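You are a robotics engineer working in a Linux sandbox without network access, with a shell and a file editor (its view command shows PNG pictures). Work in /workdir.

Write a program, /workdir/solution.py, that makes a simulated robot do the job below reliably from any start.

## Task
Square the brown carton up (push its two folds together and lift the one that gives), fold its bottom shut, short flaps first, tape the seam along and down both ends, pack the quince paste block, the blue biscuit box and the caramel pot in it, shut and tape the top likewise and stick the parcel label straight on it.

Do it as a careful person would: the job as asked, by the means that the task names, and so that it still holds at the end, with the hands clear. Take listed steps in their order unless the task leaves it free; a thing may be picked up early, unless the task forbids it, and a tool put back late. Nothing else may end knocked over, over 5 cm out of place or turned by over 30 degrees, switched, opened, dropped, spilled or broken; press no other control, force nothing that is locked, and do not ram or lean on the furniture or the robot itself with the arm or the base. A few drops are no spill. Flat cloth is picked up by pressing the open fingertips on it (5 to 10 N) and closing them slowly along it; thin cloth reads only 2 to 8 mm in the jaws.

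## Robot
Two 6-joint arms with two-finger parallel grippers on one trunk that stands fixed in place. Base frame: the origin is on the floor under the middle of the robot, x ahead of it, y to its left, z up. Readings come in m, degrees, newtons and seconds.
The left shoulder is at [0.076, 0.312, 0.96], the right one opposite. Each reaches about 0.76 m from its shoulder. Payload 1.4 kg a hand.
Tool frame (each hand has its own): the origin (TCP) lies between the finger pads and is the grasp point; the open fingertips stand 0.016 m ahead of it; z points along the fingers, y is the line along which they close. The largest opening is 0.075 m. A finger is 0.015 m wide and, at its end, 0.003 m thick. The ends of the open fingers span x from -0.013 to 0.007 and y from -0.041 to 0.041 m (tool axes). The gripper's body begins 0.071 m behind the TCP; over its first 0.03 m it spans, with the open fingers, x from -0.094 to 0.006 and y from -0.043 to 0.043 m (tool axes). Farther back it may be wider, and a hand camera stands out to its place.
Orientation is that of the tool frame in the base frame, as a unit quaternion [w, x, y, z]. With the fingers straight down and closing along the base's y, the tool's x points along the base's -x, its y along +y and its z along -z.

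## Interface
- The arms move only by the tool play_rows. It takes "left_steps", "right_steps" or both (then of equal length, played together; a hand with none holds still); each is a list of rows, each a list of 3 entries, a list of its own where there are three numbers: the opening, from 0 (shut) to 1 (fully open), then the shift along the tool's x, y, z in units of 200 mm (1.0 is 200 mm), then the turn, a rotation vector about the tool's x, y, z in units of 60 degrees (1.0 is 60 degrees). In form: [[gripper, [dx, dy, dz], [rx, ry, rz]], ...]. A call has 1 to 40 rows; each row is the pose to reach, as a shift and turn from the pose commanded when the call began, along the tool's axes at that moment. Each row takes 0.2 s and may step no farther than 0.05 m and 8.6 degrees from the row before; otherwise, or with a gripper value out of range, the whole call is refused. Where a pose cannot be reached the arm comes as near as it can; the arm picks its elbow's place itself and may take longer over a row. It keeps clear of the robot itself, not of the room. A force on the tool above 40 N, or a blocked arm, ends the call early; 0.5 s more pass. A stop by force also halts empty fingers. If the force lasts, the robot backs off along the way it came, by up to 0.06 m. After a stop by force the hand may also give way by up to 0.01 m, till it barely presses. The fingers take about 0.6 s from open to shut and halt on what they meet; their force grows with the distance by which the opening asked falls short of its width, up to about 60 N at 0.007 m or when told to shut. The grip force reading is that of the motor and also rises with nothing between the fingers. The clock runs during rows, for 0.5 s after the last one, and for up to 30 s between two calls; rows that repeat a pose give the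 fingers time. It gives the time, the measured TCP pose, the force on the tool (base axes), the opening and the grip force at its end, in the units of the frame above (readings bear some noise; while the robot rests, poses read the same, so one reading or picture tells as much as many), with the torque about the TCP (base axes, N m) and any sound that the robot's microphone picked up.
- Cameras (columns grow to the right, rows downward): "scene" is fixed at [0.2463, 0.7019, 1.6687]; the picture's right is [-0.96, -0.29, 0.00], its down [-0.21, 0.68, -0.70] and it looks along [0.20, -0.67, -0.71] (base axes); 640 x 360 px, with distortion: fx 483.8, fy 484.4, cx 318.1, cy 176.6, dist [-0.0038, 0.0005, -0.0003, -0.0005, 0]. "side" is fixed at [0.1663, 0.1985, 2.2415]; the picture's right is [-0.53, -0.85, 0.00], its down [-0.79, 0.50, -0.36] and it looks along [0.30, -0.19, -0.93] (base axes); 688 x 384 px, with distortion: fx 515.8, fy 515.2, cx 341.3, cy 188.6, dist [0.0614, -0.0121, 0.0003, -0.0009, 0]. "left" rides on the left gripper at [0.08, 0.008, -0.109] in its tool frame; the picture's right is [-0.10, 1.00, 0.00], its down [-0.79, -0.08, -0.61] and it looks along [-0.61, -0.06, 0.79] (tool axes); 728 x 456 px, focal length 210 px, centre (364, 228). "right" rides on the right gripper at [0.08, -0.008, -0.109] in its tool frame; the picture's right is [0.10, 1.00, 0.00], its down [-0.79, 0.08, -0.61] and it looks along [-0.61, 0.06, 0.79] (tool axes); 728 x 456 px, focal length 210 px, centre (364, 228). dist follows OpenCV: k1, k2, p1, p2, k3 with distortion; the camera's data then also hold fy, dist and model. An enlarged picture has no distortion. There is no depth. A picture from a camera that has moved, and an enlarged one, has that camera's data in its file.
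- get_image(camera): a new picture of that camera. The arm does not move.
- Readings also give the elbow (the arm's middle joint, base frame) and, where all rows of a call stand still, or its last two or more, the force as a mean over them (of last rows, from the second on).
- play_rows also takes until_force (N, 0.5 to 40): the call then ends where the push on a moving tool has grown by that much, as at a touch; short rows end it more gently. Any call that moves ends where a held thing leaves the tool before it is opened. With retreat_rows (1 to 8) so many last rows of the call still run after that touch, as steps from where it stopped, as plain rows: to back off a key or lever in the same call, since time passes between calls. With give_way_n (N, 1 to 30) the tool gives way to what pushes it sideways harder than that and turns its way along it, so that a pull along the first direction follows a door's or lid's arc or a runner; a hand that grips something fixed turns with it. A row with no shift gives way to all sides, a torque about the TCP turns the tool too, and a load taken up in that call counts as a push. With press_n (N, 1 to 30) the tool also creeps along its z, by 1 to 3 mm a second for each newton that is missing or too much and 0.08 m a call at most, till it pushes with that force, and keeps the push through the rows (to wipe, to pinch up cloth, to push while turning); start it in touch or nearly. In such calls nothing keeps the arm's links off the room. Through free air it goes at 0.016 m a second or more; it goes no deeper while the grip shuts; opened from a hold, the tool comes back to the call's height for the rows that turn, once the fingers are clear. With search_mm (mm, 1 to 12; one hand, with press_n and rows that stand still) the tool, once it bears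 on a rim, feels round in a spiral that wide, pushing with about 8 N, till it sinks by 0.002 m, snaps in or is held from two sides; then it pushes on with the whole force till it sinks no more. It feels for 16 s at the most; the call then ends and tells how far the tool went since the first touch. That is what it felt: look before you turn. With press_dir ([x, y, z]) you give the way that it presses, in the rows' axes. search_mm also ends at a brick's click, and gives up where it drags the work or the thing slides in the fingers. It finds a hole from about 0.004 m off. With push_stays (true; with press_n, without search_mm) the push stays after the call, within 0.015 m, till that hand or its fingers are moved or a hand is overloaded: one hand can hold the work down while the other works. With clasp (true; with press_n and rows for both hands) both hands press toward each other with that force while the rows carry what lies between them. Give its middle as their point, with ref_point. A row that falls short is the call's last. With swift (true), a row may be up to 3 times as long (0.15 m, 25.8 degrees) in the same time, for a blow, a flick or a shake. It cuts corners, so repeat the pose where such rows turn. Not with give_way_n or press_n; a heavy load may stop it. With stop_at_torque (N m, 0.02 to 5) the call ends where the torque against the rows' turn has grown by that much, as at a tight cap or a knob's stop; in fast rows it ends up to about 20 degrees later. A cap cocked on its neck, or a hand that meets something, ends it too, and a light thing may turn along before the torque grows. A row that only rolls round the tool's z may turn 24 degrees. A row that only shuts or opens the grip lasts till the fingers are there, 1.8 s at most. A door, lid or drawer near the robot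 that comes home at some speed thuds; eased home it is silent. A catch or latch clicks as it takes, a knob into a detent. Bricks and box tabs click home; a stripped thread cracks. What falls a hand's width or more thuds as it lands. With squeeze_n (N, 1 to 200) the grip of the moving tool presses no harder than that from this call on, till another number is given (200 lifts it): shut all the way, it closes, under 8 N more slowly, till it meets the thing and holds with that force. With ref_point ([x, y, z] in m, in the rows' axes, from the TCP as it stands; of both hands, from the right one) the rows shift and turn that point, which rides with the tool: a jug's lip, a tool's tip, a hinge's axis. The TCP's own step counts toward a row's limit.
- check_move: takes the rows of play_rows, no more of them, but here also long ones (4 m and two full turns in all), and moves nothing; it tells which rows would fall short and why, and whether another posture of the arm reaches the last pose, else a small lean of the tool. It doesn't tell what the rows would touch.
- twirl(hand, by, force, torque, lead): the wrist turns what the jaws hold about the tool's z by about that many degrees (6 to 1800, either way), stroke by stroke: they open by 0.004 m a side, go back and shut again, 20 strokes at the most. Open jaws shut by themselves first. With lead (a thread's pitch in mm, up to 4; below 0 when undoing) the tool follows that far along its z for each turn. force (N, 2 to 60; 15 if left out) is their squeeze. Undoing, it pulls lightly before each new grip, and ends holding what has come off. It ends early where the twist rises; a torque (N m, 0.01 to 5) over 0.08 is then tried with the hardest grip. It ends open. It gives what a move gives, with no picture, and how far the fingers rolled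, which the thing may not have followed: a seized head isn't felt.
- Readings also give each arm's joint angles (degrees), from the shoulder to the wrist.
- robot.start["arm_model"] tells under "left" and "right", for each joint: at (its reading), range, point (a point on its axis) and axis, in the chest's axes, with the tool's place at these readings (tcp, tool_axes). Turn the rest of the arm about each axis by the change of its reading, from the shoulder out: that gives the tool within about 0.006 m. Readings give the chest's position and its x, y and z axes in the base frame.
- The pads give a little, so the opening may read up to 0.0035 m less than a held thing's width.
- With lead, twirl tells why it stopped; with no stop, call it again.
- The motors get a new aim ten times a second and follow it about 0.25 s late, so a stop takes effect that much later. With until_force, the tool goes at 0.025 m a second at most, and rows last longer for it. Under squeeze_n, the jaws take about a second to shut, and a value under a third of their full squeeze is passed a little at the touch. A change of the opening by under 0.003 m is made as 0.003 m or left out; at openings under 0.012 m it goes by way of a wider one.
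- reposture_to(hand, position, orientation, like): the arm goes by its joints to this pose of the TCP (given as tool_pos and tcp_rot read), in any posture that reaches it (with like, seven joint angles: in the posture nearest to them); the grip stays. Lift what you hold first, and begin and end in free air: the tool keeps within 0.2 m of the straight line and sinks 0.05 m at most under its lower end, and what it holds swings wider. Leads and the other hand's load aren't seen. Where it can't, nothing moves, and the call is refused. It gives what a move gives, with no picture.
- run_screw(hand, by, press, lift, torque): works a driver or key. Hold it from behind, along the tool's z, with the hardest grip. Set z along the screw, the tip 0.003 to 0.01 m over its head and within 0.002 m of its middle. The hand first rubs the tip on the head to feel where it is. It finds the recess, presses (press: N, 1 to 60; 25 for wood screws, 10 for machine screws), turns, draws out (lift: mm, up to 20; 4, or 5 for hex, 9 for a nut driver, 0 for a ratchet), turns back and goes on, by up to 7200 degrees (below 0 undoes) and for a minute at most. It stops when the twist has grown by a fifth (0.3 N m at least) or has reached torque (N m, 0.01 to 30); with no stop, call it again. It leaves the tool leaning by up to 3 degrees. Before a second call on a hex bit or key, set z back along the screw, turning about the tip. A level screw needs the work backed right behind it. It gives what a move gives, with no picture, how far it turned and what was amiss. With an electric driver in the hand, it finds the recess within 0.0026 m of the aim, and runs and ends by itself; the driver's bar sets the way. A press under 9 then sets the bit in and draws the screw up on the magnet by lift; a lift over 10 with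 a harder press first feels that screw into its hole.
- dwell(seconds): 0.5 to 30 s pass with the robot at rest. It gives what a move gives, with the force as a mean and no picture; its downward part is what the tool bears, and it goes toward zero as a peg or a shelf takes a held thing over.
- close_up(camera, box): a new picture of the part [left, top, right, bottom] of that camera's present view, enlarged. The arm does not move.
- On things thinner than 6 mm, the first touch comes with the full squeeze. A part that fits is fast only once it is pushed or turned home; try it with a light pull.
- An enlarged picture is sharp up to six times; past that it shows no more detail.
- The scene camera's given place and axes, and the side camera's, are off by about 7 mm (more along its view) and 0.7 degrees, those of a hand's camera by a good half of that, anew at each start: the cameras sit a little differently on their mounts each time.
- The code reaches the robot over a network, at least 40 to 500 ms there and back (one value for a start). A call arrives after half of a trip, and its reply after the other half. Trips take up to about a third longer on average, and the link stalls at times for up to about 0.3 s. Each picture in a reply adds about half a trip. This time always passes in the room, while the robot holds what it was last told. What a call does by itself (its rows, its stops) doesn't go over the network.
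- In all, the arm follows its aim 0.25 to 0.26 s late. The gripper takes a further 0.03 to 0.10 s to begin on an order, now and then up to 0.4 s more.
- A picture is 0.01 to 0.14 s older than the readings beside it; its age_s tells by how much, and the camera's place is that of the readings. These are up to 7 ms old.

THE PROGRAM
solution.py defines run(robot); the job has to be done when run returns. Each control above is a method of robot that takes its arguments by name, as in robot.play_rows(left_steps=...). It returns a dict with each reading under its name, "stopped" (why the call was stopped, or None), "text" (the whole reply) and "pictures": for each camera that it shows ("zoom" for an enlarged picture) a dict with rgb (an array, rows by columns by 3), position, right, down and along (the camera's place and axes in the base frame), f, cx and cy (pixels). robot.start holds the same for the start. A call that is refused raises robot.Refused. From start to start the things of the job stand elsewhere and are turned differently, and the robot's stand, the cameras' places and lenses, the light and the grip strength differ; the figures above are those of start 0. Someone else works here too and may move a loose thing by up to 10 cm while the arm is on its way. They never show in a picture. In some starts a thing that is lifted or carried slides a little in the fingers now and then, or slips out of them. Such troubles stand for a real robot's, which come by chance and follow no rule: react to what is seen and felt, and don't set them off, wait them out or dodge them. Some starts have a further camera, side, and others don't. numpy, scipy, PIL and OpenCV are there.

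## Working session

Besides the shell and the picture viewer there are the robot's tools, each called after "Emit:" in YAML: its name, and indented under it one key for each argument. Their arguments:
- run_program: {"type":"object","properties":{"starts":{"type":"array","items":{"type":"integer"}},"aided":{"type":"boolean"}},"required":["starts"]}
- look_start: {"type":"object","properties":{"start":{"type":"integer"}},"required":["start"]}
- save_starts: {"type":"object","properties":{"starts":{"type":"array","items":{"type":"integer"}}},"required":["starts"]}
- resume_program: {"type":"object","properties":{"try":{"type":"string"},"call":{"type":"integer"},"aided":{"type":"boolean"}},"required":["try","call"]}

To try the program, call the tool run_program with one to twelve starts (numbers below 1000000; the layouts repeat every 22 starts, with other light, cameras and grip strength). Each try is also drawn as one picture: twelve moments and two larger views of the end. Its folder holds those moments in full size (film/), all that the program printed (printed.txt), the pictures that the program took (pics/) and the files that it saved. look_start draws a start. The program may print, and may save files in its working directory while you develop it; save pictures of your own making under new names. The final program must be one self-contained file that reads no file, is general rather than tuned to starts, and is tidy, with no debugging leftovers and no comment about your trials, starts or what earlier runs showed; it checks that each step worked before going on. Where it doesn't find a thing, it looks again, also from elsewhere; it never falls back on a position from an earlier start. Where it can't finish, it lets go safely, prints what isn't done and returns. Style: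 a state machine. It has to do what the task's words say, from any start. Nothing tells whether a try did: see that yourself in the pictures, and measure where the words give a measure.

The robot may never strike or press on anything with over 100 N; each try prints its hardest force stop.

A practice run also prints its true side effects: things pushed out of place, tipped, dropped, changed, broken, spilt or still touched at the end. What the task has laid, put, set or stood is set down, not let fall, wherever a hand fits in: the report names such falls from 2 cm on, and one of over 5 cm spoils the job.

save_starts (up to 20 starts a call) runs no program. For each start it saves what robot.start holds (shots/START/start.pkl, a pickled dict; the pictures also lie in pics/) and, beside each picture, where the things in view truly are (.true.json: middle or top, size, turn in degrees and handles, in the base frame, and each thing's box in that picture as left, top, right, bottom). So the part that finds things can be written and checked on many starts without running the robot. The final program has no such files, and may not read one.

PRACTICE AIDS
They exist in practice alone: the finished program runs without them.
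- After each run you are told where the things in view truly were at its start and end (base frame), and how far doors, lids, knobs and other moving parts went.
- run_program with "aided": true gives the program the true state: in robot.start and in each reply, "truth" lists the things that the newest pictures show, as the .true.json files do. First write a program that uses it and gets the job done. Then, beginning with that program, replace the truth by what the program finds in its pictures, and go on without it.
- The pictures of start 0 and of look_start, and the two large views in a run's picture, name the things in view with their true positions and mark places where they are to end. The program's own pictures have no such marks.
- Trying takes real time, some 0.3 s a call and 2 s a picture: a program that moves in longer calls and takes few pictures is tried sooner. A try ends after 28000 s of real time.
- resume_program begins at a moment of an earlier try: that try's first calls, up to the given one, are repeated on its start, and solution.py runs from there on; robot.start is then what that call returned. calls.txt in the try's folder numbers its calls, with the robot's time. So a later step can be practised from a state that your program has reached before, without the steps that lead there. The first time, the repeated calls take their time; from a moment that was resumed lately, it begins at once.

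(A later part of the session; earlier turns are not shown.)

```bash
cd /workdir/src; cat b_rig.py f_scene.py
```

```text
# ================================================================ moving the arms


class Rig:
    """Both arms, moved by the poses that the hands truly have in the base frame."""

    def __init__(self, robot):
        self.robot, self.now, self.heard = robot, {}, []
        self.note(robot.start)
        self.cameras = list(robot.start["pictures"])
        self.offset = {h: np.zeros(6) for h in HANDS}           # true joint angles less their readings
        self.shift = {h: np.zeros(3) for h in HANDS}            # true places of the arms' feet less the given ones
        self.mount = {c: np.eye(4) for c in self.cameras}       # corrections of the cameras' places
        self.sent = {h: self.read_pose(h) for h in HANDS}       # the commanded pose, as the robot has it
        self.cmd = dict(self.sent)                              # the same, as a true pose
        self.width = {h: min(0.075, self.opening(h)) for h in HANDS}
        self.load = {h: None for h in HANDS}
        self.astray = set(HANDS)
        self.table_tones = {c: [] for c in self.cameras}

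    # ---- readings

    def note(self, reply):
        self.now.update({k: v for k, v in reply.items() if k != "pictures"})
        self.heard += re.findall(r"rip|snap|thud", " ".join(re.findall(r"heard.*", reply["text"])))
        return reply

    def joints(self, hand):
        return np.delete(self.now[hand + "_joint angles"], 2)

    def opening(self, hand):
        return self.now[hand + "_opening"]

    def read_pose(self, hand):
        return pose(self.now[hand + "_tool_pos"], forward(hand, self.joints(hand))[:3, :3])

    def hand_at(self, hand, true_angles):
        points, _, T = chain(hand, true_angles)
        arm, shift = points[3] - points[1], self.shift[hand]
        return shifted(T, shift - np.interp(norm(arm), STRETCHED, FADING) * (shift @ unit(arm)) * unit(arm))

    def true_pose(self, hand, q):
        return self.hand_at(hand, q + self.offset[hand] + sag(hand, q))

    def tool(self, hand):
        """Where the hand truly is."""
        q = self.joints(hand)
        strain = np.clip(inverse(hand, self.sent[hand]) - q, -30, 30)
        return self.true_pose(hand, q - strain * GEAR_GIVE / MOTOR_GIVE)

    # ---- from true poses to commands

    def motors(self, hand, T):
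        T = shifted(T, -self.shift[hand])
        q = inverse(hand, T)
        if q[2] < 50:
            points, _, S = chain(hand, q)
            arm = points[3] - points[1] + (T - S)[:3, 3]
            lost = FADING * (self.shift[hand] @ unit(arm))
            q = inverse(hand, shifted(T, np.interp(norm(arm), STRETCHED - lost, lost) * unit(arm)))
        return q - self.offset[hand] - sag(hand, q)

    def room(self, hand, T):
        """Degrees left to the nearest joint limit."""
        q = self.motors(hand, T)
        return float(np.minimum(q - LIMITS[:, 0], LIMITS[:, 1] - q).min())

    def eased(self, hand, T, point=TIP, margin=3.0):
        """The reachable pose that has the point where T has it and is turned least from T."""
        if self.room(hand, T) >= margin:
            return T
        low, high, goal = LIMITS[:, 0] + margin, LIMITS[:, 1] - margin, apply(T, point)
        start = np.clip(self.motors(hand, T), low + 0.1, high - 0.1)
        error = self.offset[hand] + sag(hand, start)

        def misfit(q):
            S = self.hand_at(hand, q + error)
            return np.r_[3000 * (apply(S, point) - goal), 40 * (S - T)[:3, :3].ravel()]
        return self.true_pose(hand, least_squares(misfit, start, bounds=(low, high), xtol=1e-4, ftol=1e-5).x)

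    def comfort(self, hand, *poses):
        """The least room at these poses; below three degrees it falls with the turn that makes a pose reachable."""
        return min(max(self.room(hand, T), 3 - 3 * angle_between(T, self.eased(hand, T))) for T in poses)

    def order(self, hand, T, force=None, point=TIP, margin=3.0):
        """The command that makes the soft arm rest at T, bearing its load, while its point pushes with this force."""
        T = self.eased(hand, T, point, margin)
        loads = [l for l in (self.load[hand], None if force is None else (force, point)) if l is not None]
        if not loads:
            return T
        q = self.motors(hand, T)
        q = q + (MOTOR_GIVE + GEAR_GIVE) * sum(levers(hand, q + self.offset[hand], p) @ f for f, p in loads)
        return self.true_pose(hand, np.clip(q, LIMITS[:, 0] + 1, LIMITS[:, 1] - 1))

    def command(self, hand, T):
        return forward(hand, self.motors(hand, self.eased(hand, T, margin=0.5)))

    # ---- moves

    def play(self, paths, widths=None, carrying=False, **options):
        """Plays a list of poses for each hand, one a row; a stop, a shortfall or the loss of what is carried is trouble."""
        count = max(len(p) for p in paths.values())
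        plan = []
        for i in range(count):
            row = {}
            for h, path in paths.items():
                T = path[min(i, len(path) - 1)]
                w = (widths or {}).get(h, self.width[h])
                row[h] = (T, self.command(h, T), w if np.isscalar(w) else w[min(i, len(w) - 1)])
            plan.append(row)
        while plan:
            plan = self.within_steps(plan)
            part = plan[:40]
            rows = {h + "_steps": [self.row(h, *row[h][1:]) for row in part] for h in paths}
            reply = self.note(self.robot.play_rows(**rows, **options))
            stop = reply["stopped"]
            short = [h for h in paths if any(k.startswith(h + " hand out of reach") for k in reply)]
            last = re.search(r"(?:stopped in|arm can:) row (\d+)", reply["text"])
            done = min(int(last.group(1)), len(part)) if last else len(part)
            for h in paths:
                self.cmd[h], self.sent[h], self.width[h] = part[done - 1][h]
                if stop or h in short:
                    self.sent[h] = self.read_pose(h)
                    self.cmd[h] = self.true_pose(h, self.joints(h))
                    self.astray.add(h)
            if short:
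                raise Trouble(f"the {short[0]} hand can't get there")
            if stop and (carrying or "left the tool" not in reply["text"]):
                raise Trouble(stop)
            plan = plan[done - 1 if stop and last else done:]

    def within_steps(self, plan):
        """Adds rows where a step would be too long."""
        at, out = {h: (self.cmd[h], self.sent[h]) for h in plan[0]}, []
        for row in plan:
            n = self.steps({h: at[h][1] for h in row}, {h: row[h][1] for h in row}, 0.049, 8.4)
            out += [{h: (blend(at[h][0], T, k / n), blend(at[h][1], S, k / n), w) for h, (T, S, w) in row.items()} for k in range(1, n)]
            out.append(row)
            at = row
        return out

    def row(self, hand, S, width):
        D = inv(self.sent[hand]) @ S
        return [float(np.clip(width / 0.075, 0, 1)), (D[:3, 3] / 0.2).tolist(), (rotvec(D[:3, :3]) / 60).tolist()]

    @staticmethod
    def steps(at, to, step, turn):
        return max(1, math.ceil(max(max(norm(to[h][:3, 3] - at[h][:3, 3]) / step, angle_between(at[h], to[h]) / turn) for h in to)))

    def go(self, *stages, step=0.03, turn=7.0, widths=None, **options):
        """Moves in straight lines through stages, each {hand: pose}, with "width": {hand: w} to work the jaws along."""
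        hands = [h for h in HANDS if any(h in stage for stage in stages)]
        at, width = {h: self.cmd[h] for h in hands}, {h: (widths or {}).get(h, self.width[h]) for h in hands}
        paths, jaws = {h: [] for h in hands}, {h: [] for h in hands}
        for stage in stages:
            to = {h: stage.get(h, at[h]) for h in hands}
            n = self.steps(at, to, step, turn)
            for h in hands:
                w = stage.get("width", {}).get(h, width[h])
                paths[h] += [blend(at[h], to[h], k / n) for k in range(1, n + 1)]
                jaws[h] += list(np.linspace(width[h], w, n + 1)[1:])
                width[h] = w
            at = to
        self.play(paths, jaws, **options)

    def move(self, hand, *poses, width=None, **options):
        self.go(*({hand: T} for T in poses), widths=None if width is None else {hand: width}, **options)

    def swing(self, hand, targets, step=0.04, turn=7.5):
        """Rows that go by the joints from the commanded pose through the targets."""
        path, a = [], self.motors(hand, self.cmd[hand])
        for B in targets:
            b, share = self.motors(hand, self.eased(hand, B, margin=0.5)), np.linspace(0, 1, 21)
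            fine = [self.true_pose(hand, a + (b - a) * s) for s in share]
            cost = np.cumsum([0] + [max(norm(P[:3, 3] - Q[:3, 3]) / step, angle_between(P, Q) / turn) for P, Q in zip(fine, fine[1:])])
            marks = np.linspace(0, cost[-1], max(1, math.ceil(cost[-1])) + 1)[1:]
            path += [self.true_pose(hand, a + (b - a) * s) for s in np.interp(marks, cost, share)]
            a = b
        return path

    def travel(self, widths=None, carrying=False, **ways):
        """Moves the named hands through free air, by their joints, to a pose or through a list of them."""
        for h in self.astray & set(ways):
            self.sync(h)
        self.play({h: self.swing(h, w if isinstance(w, list) else [w]) for h, w in ways.items()}, widths, carrying)

    def sync(self, hand):
        """An absolute move to where the hand is meant to be, after which the commanded pose is known again."""
        q = np.clip(self.motors(hand, self.cmd[hand]), LIMITS[:, 0] + 2, LIMITS[:, 1] - 2)
        S = forward(hand, q)
        x, y, z, w = Rotation.from_matrix(S[:3, :3]).as_quat()
        try:
            self.note(self.robot.reposture_to(hand=hand, position=S[:3, 3].tolist(), orientation=[w, x, y, z], like=np.insert(q, 2, 0).tolist()))
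        except self.robot.Refused:
            return
        self.sent[hand], self.cmd[hand] = S, self.true_pose(hand, q)
        self.astray.discard(hand)

    def settle(self, point=TIP, within=0.002, **goals):
        """Adds to the command what the joints' friction has left undone."""
        for _ in range(3):
            off = {h: apply(T, point) - apply(self.tool(h), point) for h, T in goals.items()}
            stage = {h: shifted(self.cmd[h], d) for h, d in off.items() if within < norm(d) < 0.025}
            if not stage:
                break
            self.go(stage)

    def jaws(self, squeeze=None, rows=2, **widths):
        self.play({h: [self.cmd[h]] * rows for h in widths}, widths, **({"squeeze_n": squeeze} if squeeze else {}))

    def wait(self, seconds):
        self.note(self.robot.dwell(seconds=seconds))

    # ---- pictures

    def view(self, reply, camera, name):
        view = View(reply["pictures"][name], camera)
        if camera in HANDS:
            view.joints = self.joints(camera)
            view.seat = inv(forward(camera, view.joints)) @ view.T
        view.T = (self.tool(camera) if camera in HANDS else np.eye(4)) @ self.mount[camera] @ view.seat
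        if name == camera and len(self.table_tones[camera]) < 9:
            self.table_tones[camera].append(table_tone(view.rgb))
        view.colours = colours_of(view.rgb, np.median(self.table_tones[camera], axis=0))
        return view

    def look(self, camera):
        return self.view(self.note(self.robot.get_image(camera=camera)), camera, camera)

    def zoom(self, whole, point, radius):
        """An enlarged picture of the part of a view that shows a ball."""
        height, width = whole.colours.shape
        half = min(0.5, radius / norm(point - whole.T[:3, 3]) * whole.f[1] / height) * vec(width, height)
        middle = np.clip(whole.project(point), half, vec(width, height) - half)
        reply = self.robot.close_up(camera=whole.camera, box=[*(middle - half).tolist(), *(middle + half).tolist()])
        return self.view(self.note(reply), whole.camera, "zoom")


# ================================================================ what is known of the table

HOME = {"left": vec(-8, -20, 109, 57, 63, -14), "right": vec(-24, -24, 104, 63, 58, -30)}
UPRIGHT, ONE_FOLDED, FOLDED, SHUT = (0, 0, 0, 0), (50, 86, 0, 86), (50, 86, 50, 86), (90, 90, 90, 90)


class Scene:
    """The places of the things and the carton's state, as last seen."""

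    def __init__(self, rig):
        self.rig, self.places, self.overview, self.edges = rig, {}, None, None
        self.tube = None                      # the lying carton: x, y, yaw, corner
        self.box, self.legs = None, True      # the standing one: x, y, heading, corner, four flaps
        self.gun_home = None                  # where the gun belongs, while it is away
        self.put_back = dict.fromkeys(HANDS)  # for a hand that carries something, what sets that down again

    def survey(self, postures):
        views, self.places = calibrate(self.rig, postures)
        self.overview = next(view for view in views if view.camera == "scene")
        flat = self.places.pop(FLAT)
        self.tube = vec(flat[0], flat[1], wrap(flat[2], 180), 2.0)
        bare = cv2.morphologyEx(np.uint8(top_view(views, TABLE)[TOP] > 0.5), cv2.MORPH_OPEN, np.ones((5, 5)))
        _, parts, sizes, _ = cv2.connectedComponentsWithStats(bare)
        cells = GRID[parts == 1 + np.argmax(sizes[1:, cv2.CC_STAT_AREA])]
        self.edges = cv2.convexHull(cells.astype(np.float32))

    def support(self, point):
        """How far a point lies inside the table's edge."""
        return cv2.pointPolygonTest(self.edges, (float(point[0]), float(point[1])), True)

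    def home(self, *hands):
        self.rig.travel(**{h: self.rig.true_pose(h, HOME[h]) for h in hands or HANDS})

    def views(self, point, radius, hands=HANDS):
        return [self.rig.zoom(self.overview, point, radius)] + [self.rig.look(h) for h in hands]

    # ---- loose things

    def see(self, name, views):
        """Updates a thing's place from the views; tells whether it was found."""
        others = [place for other, place in self.places.items() if other != name]
        place, share = refine(views, name, self.places[name]) if name in self.places else (None, 0)
        if share < 0.55:
            place = find(views, name, others)
        if place is not None:
            self.places[name] = place
        return place is not None

    def confirm(self, name, hand):
        """Makes sure, while the hand is on its way to it, that a thing is where it was seen."""
        known = self.places[name]
        if not self.see(name, self.views(on_table(known)[:3, 3] + 0.05 * Z, 0.18, [hand])):
            self.seek(name)
        elif norm((self.places[name] - known)[:2]) < 0.012:
            print('   confirm', name, fm((self.places[name] - known) * (1000, 1000, 1)))
            self.places[name] = known
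            return
        raise Trouble(f"the {name} has moved")

    def seek(self, name):
        """Looks for a thing with all cameras, from one posture after another."""
        self.home()
        views = []
        for q in [None, *POSTURES[[6, 0, 3, 5, 4]]]:
            if q is not None:
                self.rig.travel(**{h: self.rig.true_pose(h, q) for h in HANDS})
            views += [self.rig.look(camera) for camera in self.rig.cameras]
            if self.see(name, views):
                return self.home()
        self.home()
        raise Trouble(f"the {name} is not to be seen")

    def obstacles(self, but=None):
        blocks = []
        for name, place in self.places.items():
            T, corners = on_table(place), np.concatenate(KINDS[name].bodies)
            if name == LABEL:
                T = on_table((*place[:2], wrap(place[2], 180)))
                blocks.append(block(T, (0.026, 0, 0.037), (0.122, 0.12, 0.075)))
            if name != but:
                blocks.append(block(T, (corners.min(0) + corners.max(0)) / 2, KINDS[name].size))
        return blocks

    # ---- the carton

    def fit_carton(self, views, expected):
        """The lying tube's or the standing carton's values near the expected ones, and how well the pictures agree."""
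        if len(expected) == 4:
            x, votes = fit(views, lambda x: [(lying(x), (CARDBOARD,), (TOP,))], expected, (0.025, 0.025, 9, 10), (30, 15, 8, 4, 3))
        else:
            x, votes = fit(views, lambda x: [(standing(x, self.legs), (CARDBOARD,), (TOP, WHITE))], expected,
                           (0.02, 0.02, 8, 3, 8, 8, 8, 8), (30, 15, 8, 4, 3))
        return x, agreement(votes[0])

    def carton_views(self, hands=HANDS, wider=0.0):
        if self.box is None:
            return self.views(apply(on_table(self.tube), (0, 0, 0.05)), 0.22 + wider, hands)
        return self.views(self.rim()[:3, 3] - 0.04 * Z, 0.19 + wider, hands)

    def find_carton(self):
        """Sees where the carton is and how far it is folded; returns the views."""
        known = self.tube if self.box is None else self.box
        shapes = [known] + ([vec(*known[:3], corner) for corner in (2, 45, 90)] if self.box is None else
                            [vec(*known[:4], *flaps) for flaps in (UPRIGHT, (0, 50, 0, 50), ONE_FOLDED, FOLDED, SHUT)])
        self.home()
        views = self.carton_views()
        for attempt, posture in enumerate([None, None, *POSTURES[[8, 1, 4]]]):
            if posture is not None:
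                self.rig.travel(**{h: self.rig.true_pose(h, posture) for h in HANDS})
            if attempt:
                views = self.carton_views(wider=0.13) + views[1:]
            moves = itertools.product(*[np.arange(-0.12, 0.13, 0.04)] * 2, (-25, 0, 25)) if attempt else [(0, 0, 0)]
            fits = [(*self.fit_carton(views[:3], shape + np.pad(move, (0, len(shape) - 3))), shape is known) for move in moves for shape in shapes]
            x, share = self.fit_carton(views, max(fits, key=lambda f: f[1] + 0.04 * f[2])[0])
            if share > (0.7 if attempt else 0.85):
                self.tube, self.box = (x, None) if self.box is None else (None, x)
                self.share = share, attempt
                if posture is not None:
                    self.home()
                return views
        raise Trouble("the carton is not to be seen")

    def confirm_carton(self, hands):
        """Makes sure, while these hands are on their way to it, that the carton is where it was seen."""
        known = self.tube if self.box is None else self.box
        seen, share = self.fit_carton(self.carton_views(hands), known)
        print('   confirm', fm((seen - known)[:3] * (1000, 1000, 1)), '%.2f' % share)
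        if norm((seen - known)[:2]) > 0.012 or abs(seen[2] - known[2]) > 6:
            raise Trouble("the carton has moved")

    def rim(self):
        return rim_frame(self.box, self.legs)
```

```bash
cd /workdir/src; cat g_goods.py k_pack.py
```

```text
# ================================================================ handling the goods

PACKING_TILT = {QUINCE: 0, BISCUITS: 0, POT: -30}
CARRYING_TILTS = (-50, -42, -30, -15, 0, 15, 30)
GOODS_SQUEEZE = 12


def goods_grip(name, tilt):
    """The left hand's pose over a thing's place: it closes across the thing and leans along it."""
    return at_point((0, 0, KINDS[name].size[2] - 0.024), rot(Y, -tilt) @ aim(-Z, X))


def footprint(name):
    """A thing's outline as balls."""
    length, width, height = KINDS[name].size
    if name == POT:
        return vec((0, 0, height / 2, width / 2))
    return vec(*[(x, y, height / 2, 0.003) for x in np.linspace(-1, 1, 7) * length / 2 for y in np.linspace(-1, 1, 3) * width / 2])


def open_carton(W):
    """The carton with flared short flaps as obstacles."""
    return [block(W, (0, 0, -0.015), (LONG + 0.01, SHORT + 0.01, HIGH + FLAP)), block(W, (0, 0, 0.045), (LONG + 0.09, SHORT, 0.04))]


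def grasps(rig, name, place, tilts, blocks, spare=0.0):
    """The ways to take a thing, best first, as (its frame, grip); with spare, they allow for a place that is a little off."""
    ways = []
    for yaw in np.arange(0, 360, 15) if name == POT else (place[2], place[2] + 180):
        for tilt in tilts:
            S, G = on_table((*place[:2], yaw)), goods_grip(name, tilt)
            room = rig.room("left", S @ G)
            if room > 2 + 5 * spare:
                gap = min(clearance(shifted(S @ G, up * Z), OPEN_HAND, blocks) for up in (0, 0.02, 0.05))
                if gap > 0.003 + 0.006 * spare and clearance(S @ G, OPEN_HAND, [TABLE_TOP]) > 0.004:
                    ways.append((min(room, 15) + 1000 * min(gap, 0.02) - abs(tilt) / 5, S, G))
    return [way[1:] for way in sorted(ways, key=lambda way: -way[0])]


def packing_spot(scene):
    """Where the carton stands, with its seam from right to left, to be packed and to have its short flaps folded."""
    return vec(max(0.425, 0.532 - scene.support((0.45, 0))), 0.01, 90)


def opening_spot(scene):
    """Where the flat carton has room for a hand at either fold."""
    return vec(np.clip(scene.places[LABEL][0] - 0.2, 0.42, 0.47), max(-0.11, scene.places[GUN][1] + 0.335), 0, 2)


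def out_of_way(scene, name, place, margin=0.0):
    balls = footprint(name)
    return (apply(on_table(place), balls[:, :3])[:, 1] - balls[:, 3]).min() > opening_spot(scene)[1] + 0.275 + margin


def ready(scene, name, place, spare=0.0):
    """Whether a thing can be taken from there as it has to be held for packing."""
    blocks = scene.obstacles(name) + open_carton(rim_frame(packing_spot(scene), False))
    return bool(grasps(scene.rig, name, place, [PACKING_TILT[name]], blocks, spare))


def free_spot(scene, name, G, for_packing):
    """Where a thing held with this grip can be set down beside the work area, or None."""
    blocks, here = scene.obstacles(name), scene.places[name]
    if scene.box is not None:
        blocks += open_carton(scene.rim())
    roomy = scene.support((0.5, 0.33)) > 0.03
    outward = -1 if name == POT and roomy else 1
    spots = [vec(x, y, yaw) for x in np.arange(0.28, 0.73, 0.01) for y in np.arange(0.2, 0.46, 0.015) if scene.support((x, y)) > 0.028
             for yaw in range(-90, 270, 30)]
    for spot in sorted(spots, key=lambda s: 2 * abs(s[1] - 0.33) - outward * s[0] + 0.1 * norm(s[:2] - here[:2]) + 0.08 * abs(sind(s[2]))):
        S = on_table(spot)
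        if (out_of_way(scene, name, spot, 0.008) and clearance(S, footprint(name), blocks) > (0.028 if roomy else 0.016)
                and scene.rig.room("left", S @ G) > 4 and clearance(S @ G, OPEN_HAND, blocks) > 0.008
                and (not for_packing or ready(scene, name, spot, 1))):
            return spot
    return None


def hover(scene, hand, name, choose, width):
    """Brings the open hand over a thing, following it if it has moved; returns the thing's frame and the grip."""
    rig = scene.rig
    for _ in range(4):
        way = choose(scene.places[name])
        if way is None:
            raise Trouble(f"the {name} can't be taken where it is")
        S, G = way
        rig.travel({hand: width}, **{hand: [rig.eased(hand, shifted(S @ G, up * Z)) for up in (0.16, 0.11)]})
        for low in (False, True):
            before = scene.places[name]
            if low:
                above = rig.eased(hand, shifted(S @ G, 0.045 * Z))
                rig.move(hand, above)
                rig.settle(**{hand: above})
            found = scene.see(name, [rig.look(hand)])
            moved = scene.places[name] - before
            if not found or norm(moved[:2]) > 0.015 or name != POT and abs(wrap(moved[2], 180)) > 10:
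                rig.move(hand, rig.eased(hand, shifted(S @ G, 0.15 * Z)))
                if not found:
                    scene.seek(name)
                break
            S = on_table((*scene.places[name][:2], heading(S[:3, 0]) + (0 if name == POT else wrap(moved[2], 180))))
        else:
            return S, G
    raise Trouble(f"the {name} doesn't stay in its place")


def take(scene, hand, name, choose, thickness, squeeze):
    rig = scene.rig
    S, G = hover(scene, hand, name, choose, min(0.075, thickness + 0.035))
    rig.move(hand, *[rig.eased(hand, shifted(S @ G, up * Z)) for up in (0.04, 0.025)], S @ G, step=0.015)
    rig.settle(within=0.003, **{hand: S @ G})
    rig.jaws(squeeze, **{hand: 0})
    if not -0.006 < rig.opening(hand) - thickness < 0.005:
        raise Trouble(f"the {name} is not in the jaws")
    return S, G


def take_goods(scene, name, choose):
    S, G = take(scene, "left", name, choose, KINDS[name].size[1], GOODS_SQUEEZE)

    def put_back():
        scene.rig.travel(carrying=True, left=scene.rig.eased("left", shifted(S @ G, 0.2 * Z)))
        set_down(scene, name, S, G, 0.06)
    scene.put_back["left"] = put_back
    return S, G


def present_grip(rig, name, G):
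    """The grip as the hand's camera shows it, since a thing may slide in the jaws."""
    kind, T = KINDS[name], rig.tool("left") @ inv(G)
    if rig.opening("left") < kind.size[1] / 2:
        raise Trouble(f"the {name} has slipped out")
    slid, plain = best_shift(rig.look("left"), kind.bodies + [kind.face], T, (np.arange(-0.026, 0.027, 0.0013), (-0.001, 0, 0.001), np.arange(-0.015, 0.007, 0.003)))
    print('   grip', name[0], fm(1000 * slid), '%.2f' % plain, true_slide(rig, name, T))
    return pose(-slid * (1, 0, 1)) @ G if plain > 0.4 else G


def set_down(scene, name, E, G, lift):
    """Lowers a thing from so high over the place E, lets go, and sees where it stands."""
    rig = scene.rig
    P = E @ present_grip(rig, name, G)
    rig.move("left", *[rig.eased("left", shifted(P, up * Z)) for up in (lift, 0.015)], step=0.015, carrying=True)
    rig.settle(left=shifted(P, 0.015 * Z))
    rig.move("left", shifted(rig.cmd["left"], -0.018 * Z), step=0.01)
    scene.put_back["left"] = None
    rig.jaws(left=0.075)
    rig.move("left", *[rig.eased("left", shifted(P, up * Z)) for up in (0.04, 0.12)])
    scene.places[name] = vec(*E[:2, 3], heading(E[:3, 0]))
    if not scene.see(name, [rig.look("left")]):
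        scene.seek(name)


def set_aside(scene, name, for_packing):
    """Carries a thing, as low as the others allow, to a free spot; tells whether it had a way to do so."""
    rig, plan = scene.rig, {}

    def choose(place):
        blocks = scene.obstacles(name) + (open_carton(scene.rim()) if scene.box is not None else [])
        for S, G in grasps(rig, name, place, CARRYING_TILTS, blocks)[:5]:
            plan["spot"] = free_spot(scene, name, G, for_packing)
            if plan["spot"] is not None:
                return S, G
        return None
    if choose(scene.places[name]) is None:
        return False
    S, G = take_goods(scene, name, choose)
    E = on_table(plan["spot"])
    turn = rig.motors("left", E @ G)[5] - rig.motors("left", S @ G)[5]
    about = min((wrap(plan["spot"][2] - heading(S[:3, 0])) + k for k in (-360, 0, 360)), key=lambda a: abs(a - turn))
    way = [placed(*(S[:3, 3] + s * (E[:3, 3] - S[:3, 3])), heading(S[:3, 0]) + s * about) for s in np.linspace(0, 1, 9)]
    free = min(min(clearance(T, footprint(name), scene.obstacles(name)), clearance(T @ G, OPEN_HAND, scene.obstacles(name))) for T in way[1:])
    lift = 0.02 if free > 0.025 else 0.07
    rig.move("left", *[rig.eased("left", shifted(T @ G, lift * Z)) for T in way], carrying=True)
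    set_down(scene, name, E, G, lift)
    return True


def hooks(name, place):
    """Ways to get the fingers' straight edge behind a thing, best first: over its far edge, else round a far corner.

    Each is the hand's pose, the force with which it bears on the thing, and the shift that it gives it."""
    length, width, height = KINDS[name].size
    top, corners = vec(*place[:2], TABLE + height), apply(on_table(place), KINDS[name].bodies[0])
    way = heading(top - arm_base("left"))
    askew = wrap(place[2] - way, 180)
    edge = width / 2 if name == POT else 1 / max(abs(2 * cosd(askew) / length), abs(2 * sind(askew) / width))
    for pitch in range(54, 23 if name == POT else 29, -2):
        yield at_point(top + edge * toward(way), aim(toward(way, pitch), -Z), STRAIGHT_EDGE - 0.015 * Z), -3 * Z, -0.09 * toward(way)
    sense = math.copysign(1, askew)
    for swing in sense * np.arange(40, -5, -1):
        across = toward(way + swing + 90 * sense)
        corner = vec(*corners[np.argmin(corners @ across), :2], TABLE + 0.026)
        yield at_point(corner, aim(toward(way + swing, 19), across - 0.25 * Z), STRAIGHT_EDGE - 0.006 * Z), across, 0.04 * across - 0.005 * toward(way)


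def draw_near(scene, name):
    """Draws a thing that is too far to be taken toward the left shoulder."""
    rig, place, blocks = scene.rig, scene.places[name], scene.obstacles(name) + [TABLE_TOP]
    for T, force, shift in hooks(name, place):
        if rig.room("left", T) > 3 and min(clearance(shifted(T, s * shift), hand_balls(0.014), blocks) for s in (0, 0.5, 1)) > 0.008:
            break
    else:
        raise Trouble(f"the {name} is out of reach")
    print('   draw', fm(T[:3, 2], 2), fm(T[:3, 1], 2))
    off = -0.014 * unit(force)
    rig.travel({"left": 0.014 if force[2] else 0}, left=[rig.eased("left", shifted(T, off + up * Z)) for up in (0.13, 0.04)])
    scene.confirm(name, "left")
    rig.move("left", shifted(T, off), *[rig.order("left", shifted(T, s * shift), force) for s in np.linspace(0, 1, 4)], step=0.006)
    rig.move("left", *[rig.eased("left", shifted(T, shift + off + up * Z)) for up in (0, 0.1)], step=0.015)
    scene.places[name] = place + shift
    if not scene.see(name, scene.views(on_table(place)[:3, 3], 0.15, ["left"])):
        scene.seek(name)


def far_away(scene, name):
    return norm(scene.places[name][:2] - arm_base("left")[:2]) - 0.45


def make_ready(scene, name):
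    """Brings a thing toward a place from where it can be packed."""
    if set_aside(scene, name, True):
        return
    if far_away(scene, name) > 0:
        draw_near(scene, name)
    elif not set_aside(scene, name, False):
        raise Trouble(f"the {name} can't be taken where it is")


def clear_table(scene):
    """Sets the goods beside the work area; where there is room, so that they can be taken for packing."""
    for _ in range(16):
        todo = sorted(GOODS, key=lambda name: -scene.places[name][1])
        waiting = [name for name in todo if not out_of_way(scene, name, scene.places[name])]
        if not waiting:
            return
        if any(set_aside(scene, name, True) for name in waiting) or any(set_aside(scene, name, False) for name in waiting):
            continue
        far = max(waiting, key=lambda name: far_away(scene, name))
        if far_away(scene, far) > 0:
            draw_near(scene, far)
        elif not any(set_aside(scene, name, False) for name in todo[::-1] if name not in waiting):
            break
    raise Trouble("the goods are still in the way")


# ================================================================ turning the carton over and packing it

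PACKING = {POT: (-0.066, 0.0), BISCUITS: (0.032, 0.0), QUINCE: (0.032, 0.042)}   # in this order: place along the seam, height above the floor


def sideways(hand, tip, inward, camera, tilt):
    """The pose whose fingers point inward and down by the tilt, as far as the wrist can swing."""
    T = at_point(tip, aim(inward, camera))
    for _ in range(3):
        ahead = unit((apply(T, WRIST_IN_TOOL) - arm_base(hand)) * (1, 1, 0))
        share = max(inward @ ahead, 0.12)
        z = math.sqrt(1 - share ** 2) * side_of(hand) * cross(ahead, Z) + share * ahead - max(math.tan(math.radians(tilt)), 0.3 * share) * Z
        T = at_point(tip, aim(z, camera), vec(-0.003, 0, 0.016))
    return T


def turn_over(scene):
    """Clasps the carton by its long walls, rolls it over in the air and sets it on its taped bottom."""
    rig, depth, width = scene.rig, 0.066, 0.045
    x = packing_spot(scene)[0] + 0.01
    first, high, last = scene.rim() @ pose(-depth * Z), pose((0.43, 0, TABLE + 0.185)), pose((x, -0.07, TABLE + depth + CARD))

    def clasp(F, roll, tilt, push=6.0, gap=0.0):
        stage = {}
        for h in HANDS:
            out = side_of(h) * F[:3, 1]
            T = sideways(h, F[:3, 3] + (SHORT / 2 + CARD + gap) * out, -out, F[:3, :3] @ rot(Y, roll) @ X, tilt)
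            stage[h] = rig.order(h, shifted(T, abs(T[:3, 1] @ out) * width / 2 * out), push * (0.08 * Z - out))
        return stage
    arrive(scene, {h: width for h in HANDS}, **clasp(first, 0, 7, 0, 0.022))
    rig.go(clasp(first, 0, 7, 0), clasp(first, 0, 7), step=0.008)
    rig.go(*[clasp(shifted(blend(first, high, s), 0.015 * sind(180 * s) * Z), 0, 7 - 7 * s) for s in np.linspace(0.1, 1, 10)], step=0.015)
    rig.go(*[clasp(high, roll, 0) for roll in range(10, 181, 10)], turn=6)
    rig.go(*[clasp(blend(high, shifted(last, 0.02 * Z), s), 180, 20 * s) for s in np.linspace(0.2, 1, 5)], step=0.015)
    rig.go(clasp(shifted(last, -0.003 * Z), 180, 20), step=0.006)
    rig.go(clasp(last, 180, 20, 0), clasp(last, 180, 20, 0, 0.025), step=0.008)
    rig.go(clasp(shifted(last, 0.17 * Z), 180, 30, 0, 0.04))
    scene.box, scene.legs = vec(x, -0.07, 0, scene.box[3], *UPRIGHT), False


def shift_open_carton(scene, spot):
    """Slides the open carton to a spot by the middle of a long flap."""
    rig = scene.rig
    carry_by_flap(scene, spot, pose((0.01, 0.072, 0.052), lean_axes(30, 0, 180)))
    rig.jaws(right=0.03)
    rig.move("right", rig.eased("right", rig.cmd["right"] @ pose(-0.075 * Z)))


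def pack(scene, name):
    """Takes a thing from the table and sets it down in the carton."""
    rig, (along, level) = scene.rig, PACKING[name]
    blocks = scene.obstacles(name) + open_carton(scene.rim())
    S, G = take_goods(scene, name, lambda place: next(iter(grasps(rig, name, place, [PACKING_TILT[name]], blocks)), None))
    E, kind = scene.rim() @ pose((along, 0, 2 * CARD - HIGH + level)), KINDS[name]

    def above(height):
        """The hand's pose with the thing so high over its place; higher up it keeps nearer to the middle."""
        return rig.eased("left", E @ pose((-along * np.interp(height + level, (0.02, 0.12), (0, 0.45)), 0, height)) @ G)
    over = above(0.19 - level)
    rig.move("left", *[rig.eased("left", shifted(S @ G, up * Z)) for up in (0.05, 0.2)], carrying=True)
    rig.travel(carrying=True, left=over)
    rig.settle(left=over)
    scene.confirm_carton(["left"])
    G = present_grip(rig, name, G)
    rig.move("left", above(0.17 - level), above(0.125 - level), above(0.075 - level), above(0.018), step=0.015, carrying=True)
    rig.settle(left=above(0.018))
    rig.move("left", shifted(rig.cmd["left"], -0.021 * Z), step=0.008)
    print('   down', fm(1000 * (inv(E) @ rig.tool("left") @ inv(G))[:3, 3]))
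    if (inv(E) @ rig.tool("left") @ inv(G))[2, 3] > 0.016:
        raise Trouble(f"the {name} doesn't go down into the carton")
    scene.put_back["left"] = None
    rig.jaws(left=0.072)
    rig.move("left", above(0.05), above(0.125 - level), over, step=0.02)
    del scene.places[name]
    off, plain = best_shift(rig.look("left"), [kind.face], E, (np.arange(-0.03, 0.031, 0.003), np.arange(-0.03, 0.031, 0.002), (0,)))
    print('   in', name[0], fm(1000 * off), '%.2f' % plain, true_slide(rig, name, E))
```

```bash
cd /workdir/src; cat j_tape.py l_label.py
```

```text
# ================================================================ taping

RIDING = ROLLER + CARD / 2
GUN_BALLS = vec((0, 0, 0, 0.03), (-0.014, 0.02, 0, 0.028), (-0.109, 0.058, 0, 0.06))


def over_seam(x, y, z, toward_heading, pitch):
    return at_point((x, y, z), aim(toward(toward_heading, pitch), -Z), STRAIGHT_EDGE)


def taping_spot(scene):
    """Where both hands can work on the carton, clear of the feeder and well on the table.

    Only at one distance and bearing from its shoulder can the right arm lead the gun from the far wall to the near one."""
    rig, blocks = scene.rig, scene.obstacles(GUN)
    distance, bearing = (0.39, -28) if scene.legs else (0.445, -26)

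    def spot(azimuth):
        return vec(*(arm_base("right") + distance * toward(azimuth))[:2], azimuth + bearing)

    def merit(x):
        W = rim_frame(x, scene.legs)
        left = rig.comfort("left", W @ on_left_flap(90), W @ over_seam(-0.055, 0, 0, -12, 50))
        gap = min(clearance(W @ gun_at(0.14, -0.045, 80), GUN_BALLS, blocks),
                  *(clearance(T, CARTON_BALLS, blocks) - 0.01 for T in slide_way(scene, x)))
        return min(10, 9 + left / 3, 200 * (scene.support(x) - 0.075), 400 * gap) - abs(x[1] + 0.18)
    x = max(map(spot, range(0, 37, 2)), key=merit)
    print('   spot', fm(x, 2), '%.1f' % merit(x))
    return x


class Gun:
    """The tape gun in the right hand; moves put its roller at (x, z) over the seam, with the handle at a rise."""

    def __init__(self, scene):
        self.scene, self.rig = scene, scene.rig
        self.mending = min(scene.box[[4, 6]]) > 70      # some tape is on already, and the roller makes no sound on that
        self.grip, self.bias, self.W = GUN_GRIP, np.zeros(3), scene.rim()

    def fetch(self):
        rig = self.rig
        S, self.grip = take(self.scene, "right", GUN, lambda place: (on_table(place), GUN_ON_TABLE @ GUN_GRIP), 0.022, 200)
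        if self.scene.gun_home is None:
            self.scene.gun_home = self.scene.places[GUN]
        held = inv(S @ GUN_ON_TABLE) @ rig.tool("right")
        self.grip = pose((held[0, 3], GUN_GRIP[1, 3], held[2, 3]), aim(held[:3, 2] * (1, 0, 1), -X))
        self.scene.put_back["right"] = self.put_back
        rig.load["right"] = (4.5 * Z, apply(inv(self.grip), (-0.115, 0.05, 0)))
        rig.move("right", *[rig.order("right", shifted(S @ GUN_ON_TABLE @ held, up * Z)) for up in (0.03, 0.1, 0.2)], step=0.02, carrying=True)

    def follow(self):
        """Sees by the handle's end how the gun has slid in the jaws."""
        view, T = self.rig.look("right"), self.rig.tool("right") @ inv(self.grip)
        slid, votes = fit([view], lambda x: [([apply(T, HANDLE_END + x)], (RED,), (OTHER, TOP, WHITE, CARDBOARD, BLUE))],
                          np.zeros(3), (0.015, 0.003, 0.015), (50, 30, 15, 8, 4, 3))
        print(' slid', fm(1000 * slid, 1), votes, end='')
        if agreement(votes[0]) < 0.4 or slid[2] > 0.008:
            raise Trouble("the gun has slipped")
        self.grip = pose((-slid[0], 0, -min(0, slid[2]))) @ self.grip

    def order(self, x, z, rise, push=(0, 0), aside=0.0):
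        T, roller = self.W @ shifted(gun_at(x, z, rise), self.bias + aside * Y) @ self.grip, inv(self.grip)[:3, 3]
        return self.rig.order("right", T, self.W[:3, :3] @ vec(push[0], 0, push[1]), roller, 1.5)

    def roller(self):
        return (inv(self.W) @ self.rig.tool("right") @ inv(self.grip))[:3, 3]

    def to(self, x, z, rise, push=(0, 0), tries=1, step=0.006, **others):
        """Moves the roller and learns from where it gets to; along a push, the carton decides where that is."""
        for _ in range(tries):
            self.rig.go({"right": self.order(x, z, rise, push), **others}, step=step, turn=3, carrying=True)
            off = (vec(x, 0, z) - self.roller()) * (not push[0], 1, not push[1])
            print(' %.0f,%.0f' % (1000 * x, 1000 * z) + fm(1000 * self.roller()) + str(self.rig.heard.count('rip')), end='')
            self.bias = np.clip(self.bias + 0.7 * off, -0.035, 0.035)
            if np.abs(off).max() < 0.004:
                break

    def stick(self, place, direction, forces, **others):
        """Presses harder and harder till the tape is heard to rip off its roll; returns a push that is enough."""
        before = self.rig.heard.count("rip")
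        for force in forces:
            self.to(*place, force * vec(*direction), **others)
            if self.rig.heard.count("rip") > before or self.mending and force >= 4:
                return (force + 1.5) * vec(*direction)
        raise Trouble("the tape doesn't stick")

    def put_back(self):
        rig, scene = self.rig, self.scene
        P = on_table(scene.gun_home) @ GUN_ON_TABLE @ self.grip
        rig.travel(carrying=True, right=rig.order("right", shifted(P, 0.16 * Z)))
        rig.move("right", rig.order("right", shifted(P, 0.02 * Z)), step=0.02)
        rig.load["right"] = scene.put_back["right"] = None
        rig.move("right", shifted(P, -0.002 * Z), step=0.008)
        rig.jaws(right=0.055)
        rig.move("right", shifted(P, 0.05 * Z), rig.eased("right", shifted(P, 0.16 * Z)), step=0.02)
        scene.places[GUN], scene.gun_home = scene.gun_home, None


def hold_seam(scene, force):
    """Presses both long flaps shut with a left fingertip on either side of the seam."""
    rig, W = scene.rig, scene.rim()

    def holding(z, down, ahead=0.0):
        return rig.order("left", W @ over_seam(-0.055, 0, z, -12, 50), ahead * W[:3, 0] - down * Z, STRAIGHT_EDGE)
    arrive(scene, {"left": 0.066}, left=holding(0.05, 0))
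    rig.go(*[{"left": holding(z, down), "width": {"left": width}} for z, down, width in
             ((0.034, 0, 0.06), (0.03, 6, 0.052), (0.022, 12, 0.044), (0.012, 16, 0.036), (0.002, force, 0.03))], step=0.008, turn=4)
    print('   hold', fm(1000 * apply(inv(W) @ rig.tool('left'), STRAIGHT_EDGE)))
    return lambda ahead, z=0.002, down=force: holding(z, down, ahead)


def lay_tape(scene, gun, holding):
    """Rolls the tape up the far wall, along the seam and down the near wall, and cuts it."""
    rig, W, end = scene.rig, scene.rim(), LONG / 2 + CARD + ROLLER
    gun.W, rig.heard = W, []

    def anchor(z, down=0.0, x=0.0, y=0.058, back=0.0):
        return rig.order("left", W @ over_seam(x, y, z, -55, 32), -down * Z - back * W[:3, 0], STRAIGHT_EDGE)

    def roll_top(*places):
        for x in places:
            gun.to(x, RIDING, np.interp(x, (-0.09, 0.04), (45, 76)), (0, -11))
    rig.move("right", gun.order(0.15, 0.03, 64), gun.order(0.14, -0.04, 80), step=0.02)
    gun.follow()
    gun.to(0.13, -0.044, 80, tries=3)
    push = gun.stick((end, -0.044, 80), (-1, 0), (4, 6, 8, 10), left=holding(6))
    gun.to(end, -0.044, 80, push)
    gun.to(end, -0.03, 80, push, 2)
    gun.W = shifted(gun.W, np.clip(gun.roller()[0] - end, -0.01, 0.01) * W[:3, 0])
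    gun.to(end, -0.014, 80, push, 3)
    gun.to(end, -0.012, 80, (-1, 0), step=0.012, left=holding(0))
    gun.to(0.124, 0.022, 78, tries=2)
    gun.to(0.102, 0.022, 76, tries=3)
    roll_top(0.1, 0.08, 0.06, 0.045)
    rig.move("left", holding(0, down=2), holding(0, 0.03, 0), anchor(0.04, x=-0.08, y=0.09), step=0.015)
    rig.move("left", anchor(0.03), anchor(0.002), anchor(0.002, 16), width=0, step=0.015)
    gun.follow()
    roll_top(0.02, -0.01, -0.04, -0.07, -0.088)
    gun.W = shifted(gun.W, np.clip(gun.roller()[2] - RIDING, -0.008, 0.008) * Z)
    gun.bias = vec(-0.003, gun.bias[1] / 2, -0.006)
    gun.to(-0.1, 0.02, 45, step=0.012)
    gun.follow()
    gun.to(-0.129, 0.018, 45)
    gun.to(-0.126, -0.032, 44, tries=2)
    gun.to(-end + 0.002, -0.033, 44, (0.5, 0))
    push = gun.stick((-end, -0.032, 44), (1, 0), (2.5, 4, 5.5, 7, 8.5), left=anchor(0.002, 18, back=3))
    for z, tries in ((-0.026, 2), (-0.016, 3), (-0.035, 1), (-0.05, 2)):
        gun.to(-end, z, 44, push, tries)
    for rise in (52, 58, 64, 70):
        gun.to(-end, -0.05, rise, push)
        if "snap" in rig.heard:
            break
    rig.go({"right": gun.order(-0.15, -0.04, 55), "left": anchor(0.002)}, {"right": gun.order(-0.14, 0.03, 45), "left": anchor(0.03)},
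           {"left": anchor(0.06, x=-0.05, y=0.14)}, step=0.02)
    rig.move("right", gun.order(0, 0.04, 45, aside=-0.15))


def tape_seam(scene):
    """Fetches the gun, tapes the seam while the left hand holds it shut, and puts the gun back."""
    gun = Gun(scene)
    gun.fetch()
    scene.rig.travel(carrying=True, right=gun.order(0.12, 0.03, 50, aside=-0.15))
    gun.follow()
    holding = hold_seam(scene, 14 if gun.mending else 23)
    scene.box[4:] = SHUT
    seen = scene.fit_carton(scene.carton_views(["left"]), scene.box)[0]
    box_err(scene, '   held'); print('   seen', fm((seen - scene.box)[:3] * (1000, 1000, 1)))
    if norm((seen - scene.box)[:2]) > 0.009:
        scene.box[:3] = seen[:3]
    lay_tape(scene, gun, holding)
    print()
    gun.put_back()


def taped(scene, views):
    """Whether the pictures show tape all along the seam and down the near end."""
    W, near = scene.rim(), -LONG / 2 - CARD
    places = [(x, CARD / 2) for x in np.linspace(-0.092, 0.092, 10)] + [(near, z) for z in (-0.012, -0.028)]
    shares = []
    for x, z in places:
        patch = apply(W, [[(x, y, z) for y in np.linspace(-0.012, 0.012, 7)]])
        facing = [view for view in views if z > 0 or apply(inv(W), view.T[:3, 3])[0] < near - 0.06]
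        shares.append(max((np.mean(colour_at(view, view.project(patch)) == AMBER) for view in facing), default=0))
    print('   taped', fm(shares, 1))
    return min(shares) > 0.5


# ================================================================ the label
# In the label's own frame, whose x runs from the end that overhangs the feeder to the other.

LABEL_ON_TOP = pose((0, 0.025, CARD / 2))
PINCHING_HAND = hand_balls(0.035)


def label_pinch(swing, pitch, camera):
    """The hand with one finger over the label's end and one under it."""
    return at_point((-0.041, 0, 0), aim(toward(swing, pitch), camera * toward(swing + 90)))


def on_feeder(scene):
    place = scene.places[LABEL]
    return placed(place[0], place[1], TABLE + 0.075, wrap(place[2], 180))


def label_grasp(scene, W):
    """The best way to bring the label to the carton at W, as (hand, swing, pitch, camera's side)."""
    rig, L, ways = scene.rig, on_feeder(scene), []
    carton = [block(W, (0, 0, -HIGH / 2), (LONG + 2 * CARD, SHORT + 2 * CARD, HIGH + CARD))]
    for hand, swing, pitch, camera in itertools.product(HANDS, range(-40, 41, 10), (10, 20, 30, 40), (1, -1)):
        P = L @ label_pinch(swing, pitch, camera)
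        room = min(rig.room(hand, T) for T in (P, W @ LABEL_ON_TOP @ label_pinch(swing, 15, camera)))
        if room > 0:
            gap = min(clearance(P @ pose(-back * Z), PINCHING_HAND, carton + [TABLE_TOP]) for back in (0, 0.02, 0.04))
            ways.append((min(room, 1000 * gap - 5, 12 - abs(swing) / 8 - pitch / 10), hand, swing, pitch, camera))
    if not ways:
        raise Trouble("the label is out of reach")
    return max(ways)[1:]


def stick_label(scene):
    """One hand draws the label off its feeder and lays it on the carton; the other presses it down."""
    rig, W = scene.rig, scene.rim() @ LABEL_ON_TOP
    hand, swing, pitch, camera = label_grasp(scene, scene.rim())
    other, L, G = HANDS[hand == "left"], on_feeder(scene), label_pinch(swing, pitch, camera)

    def holding(frame, x, z, pitch=pitch):
        return rig.eased(hand, frame @ shifted(label_pinch(swing, pitch, camera), vec(x, 0, z)))

    def pressing(x, z, force=0.0, y=0.0):
        return rig.order(other, W @ over_seam(x, y, z, -70 * side_of(other), 55), -force * Z, STRAIGHT_EDGE)
    before = L @ G @ pose(-0.04 * Z)
    rig.travel({hand: 0.035}, **{hand: [rig.eased(hand, shifted(before, up * Z)) for up in (0.14, 0.07)]})
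    scene.confirm(LABEL, hand)
    rig.move(hand, before, step=0.02)
    rig.settle(**{hand: before})
    rig.move(hand, L @ G, step=0.01)
    rig.settle(**{hand: L @ G})
    rig.jaws(20, **{hand: 0})
    rig.move(hand, holding(L, -0.004, 0.012), holding(L, -0.02, 0.045), holding(L, -0.04, 0.135), step=0.012, carrying=True)
    rig.move(hand, holding(W, 0.012, 0.11, 10), holding(W, 0.012, 0.07, 10), carrying=True)
    rig.settle(**{hand: holding(W, 0.012, 0.07, 10)})
    if refine([rig.zoom(scene.overview, L[:3, 3], 0.12)], LABEL, scene.places[LABEL])[1] > 0.6:
        raise Trouble("the label is still on its feeder")
    rig.move(hand, holding(W, 0.008, 0.035, 10), holding(W, 0, 0.012, 15), step=0.006)
    rig.settle(**{hand: holding(W, 0, 0.012, 15)})
    rig.travel({other: 0.03}, **{other: [pressing(0.026, 0.1), pressing(0.026, 0.03)]})
    rig.settle(**{other: pressing(0.026, 0.03)})
    rig.move(other, pressing(0.026, 0), pressing(0.026, 0, 8), step=0.008)
    rig.jaws(**{hand: 0.012})
    rig.move(hand, holding(W, -0.02, 0.012, 15), holding(W, -0.05, 0.018, 15), holding(W, -0.06, 0.1, 15), step=0.008)
    scene.home(hand)
    rig.move(other, pressing(0.026, 0.012), *[pressing(x, z, force, y) for x, y in ((-0.028, 0), (-0.028, 0.022), (0.026, 0.022), (0.026, -0.022), (-0.028, -0.022))
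                                              for z, force in ((0.014, 0), (0, 8), (0.014, 0))], pressing(0, 0.08), step=0.01)


def label_on_top(scene, views):
    """By how much the label is askew on the carton, or None if it isn't seen there."""
    W, sheet = scene.rim() @ LABEL_ON_TOP, KINDS[LABEL].bodies[0]
    x, votes = fit(views, lambda x: [([apply(W @ placed(x[0], x[1], -0.075, x[2]), sheet)], (WHITE,), (CARDBOARD, AMBER, OTHER))],
                   np.zeros(3), (0.02, 0.02, 15), (20, 12, 6, 3))
    print('   label', fm(x * (1000, 1000, 1), 1), '%.2f' % agreement(votes[0]))
    return abs(x[2]) if agreement(votes[0]) > 0.6 else None
```

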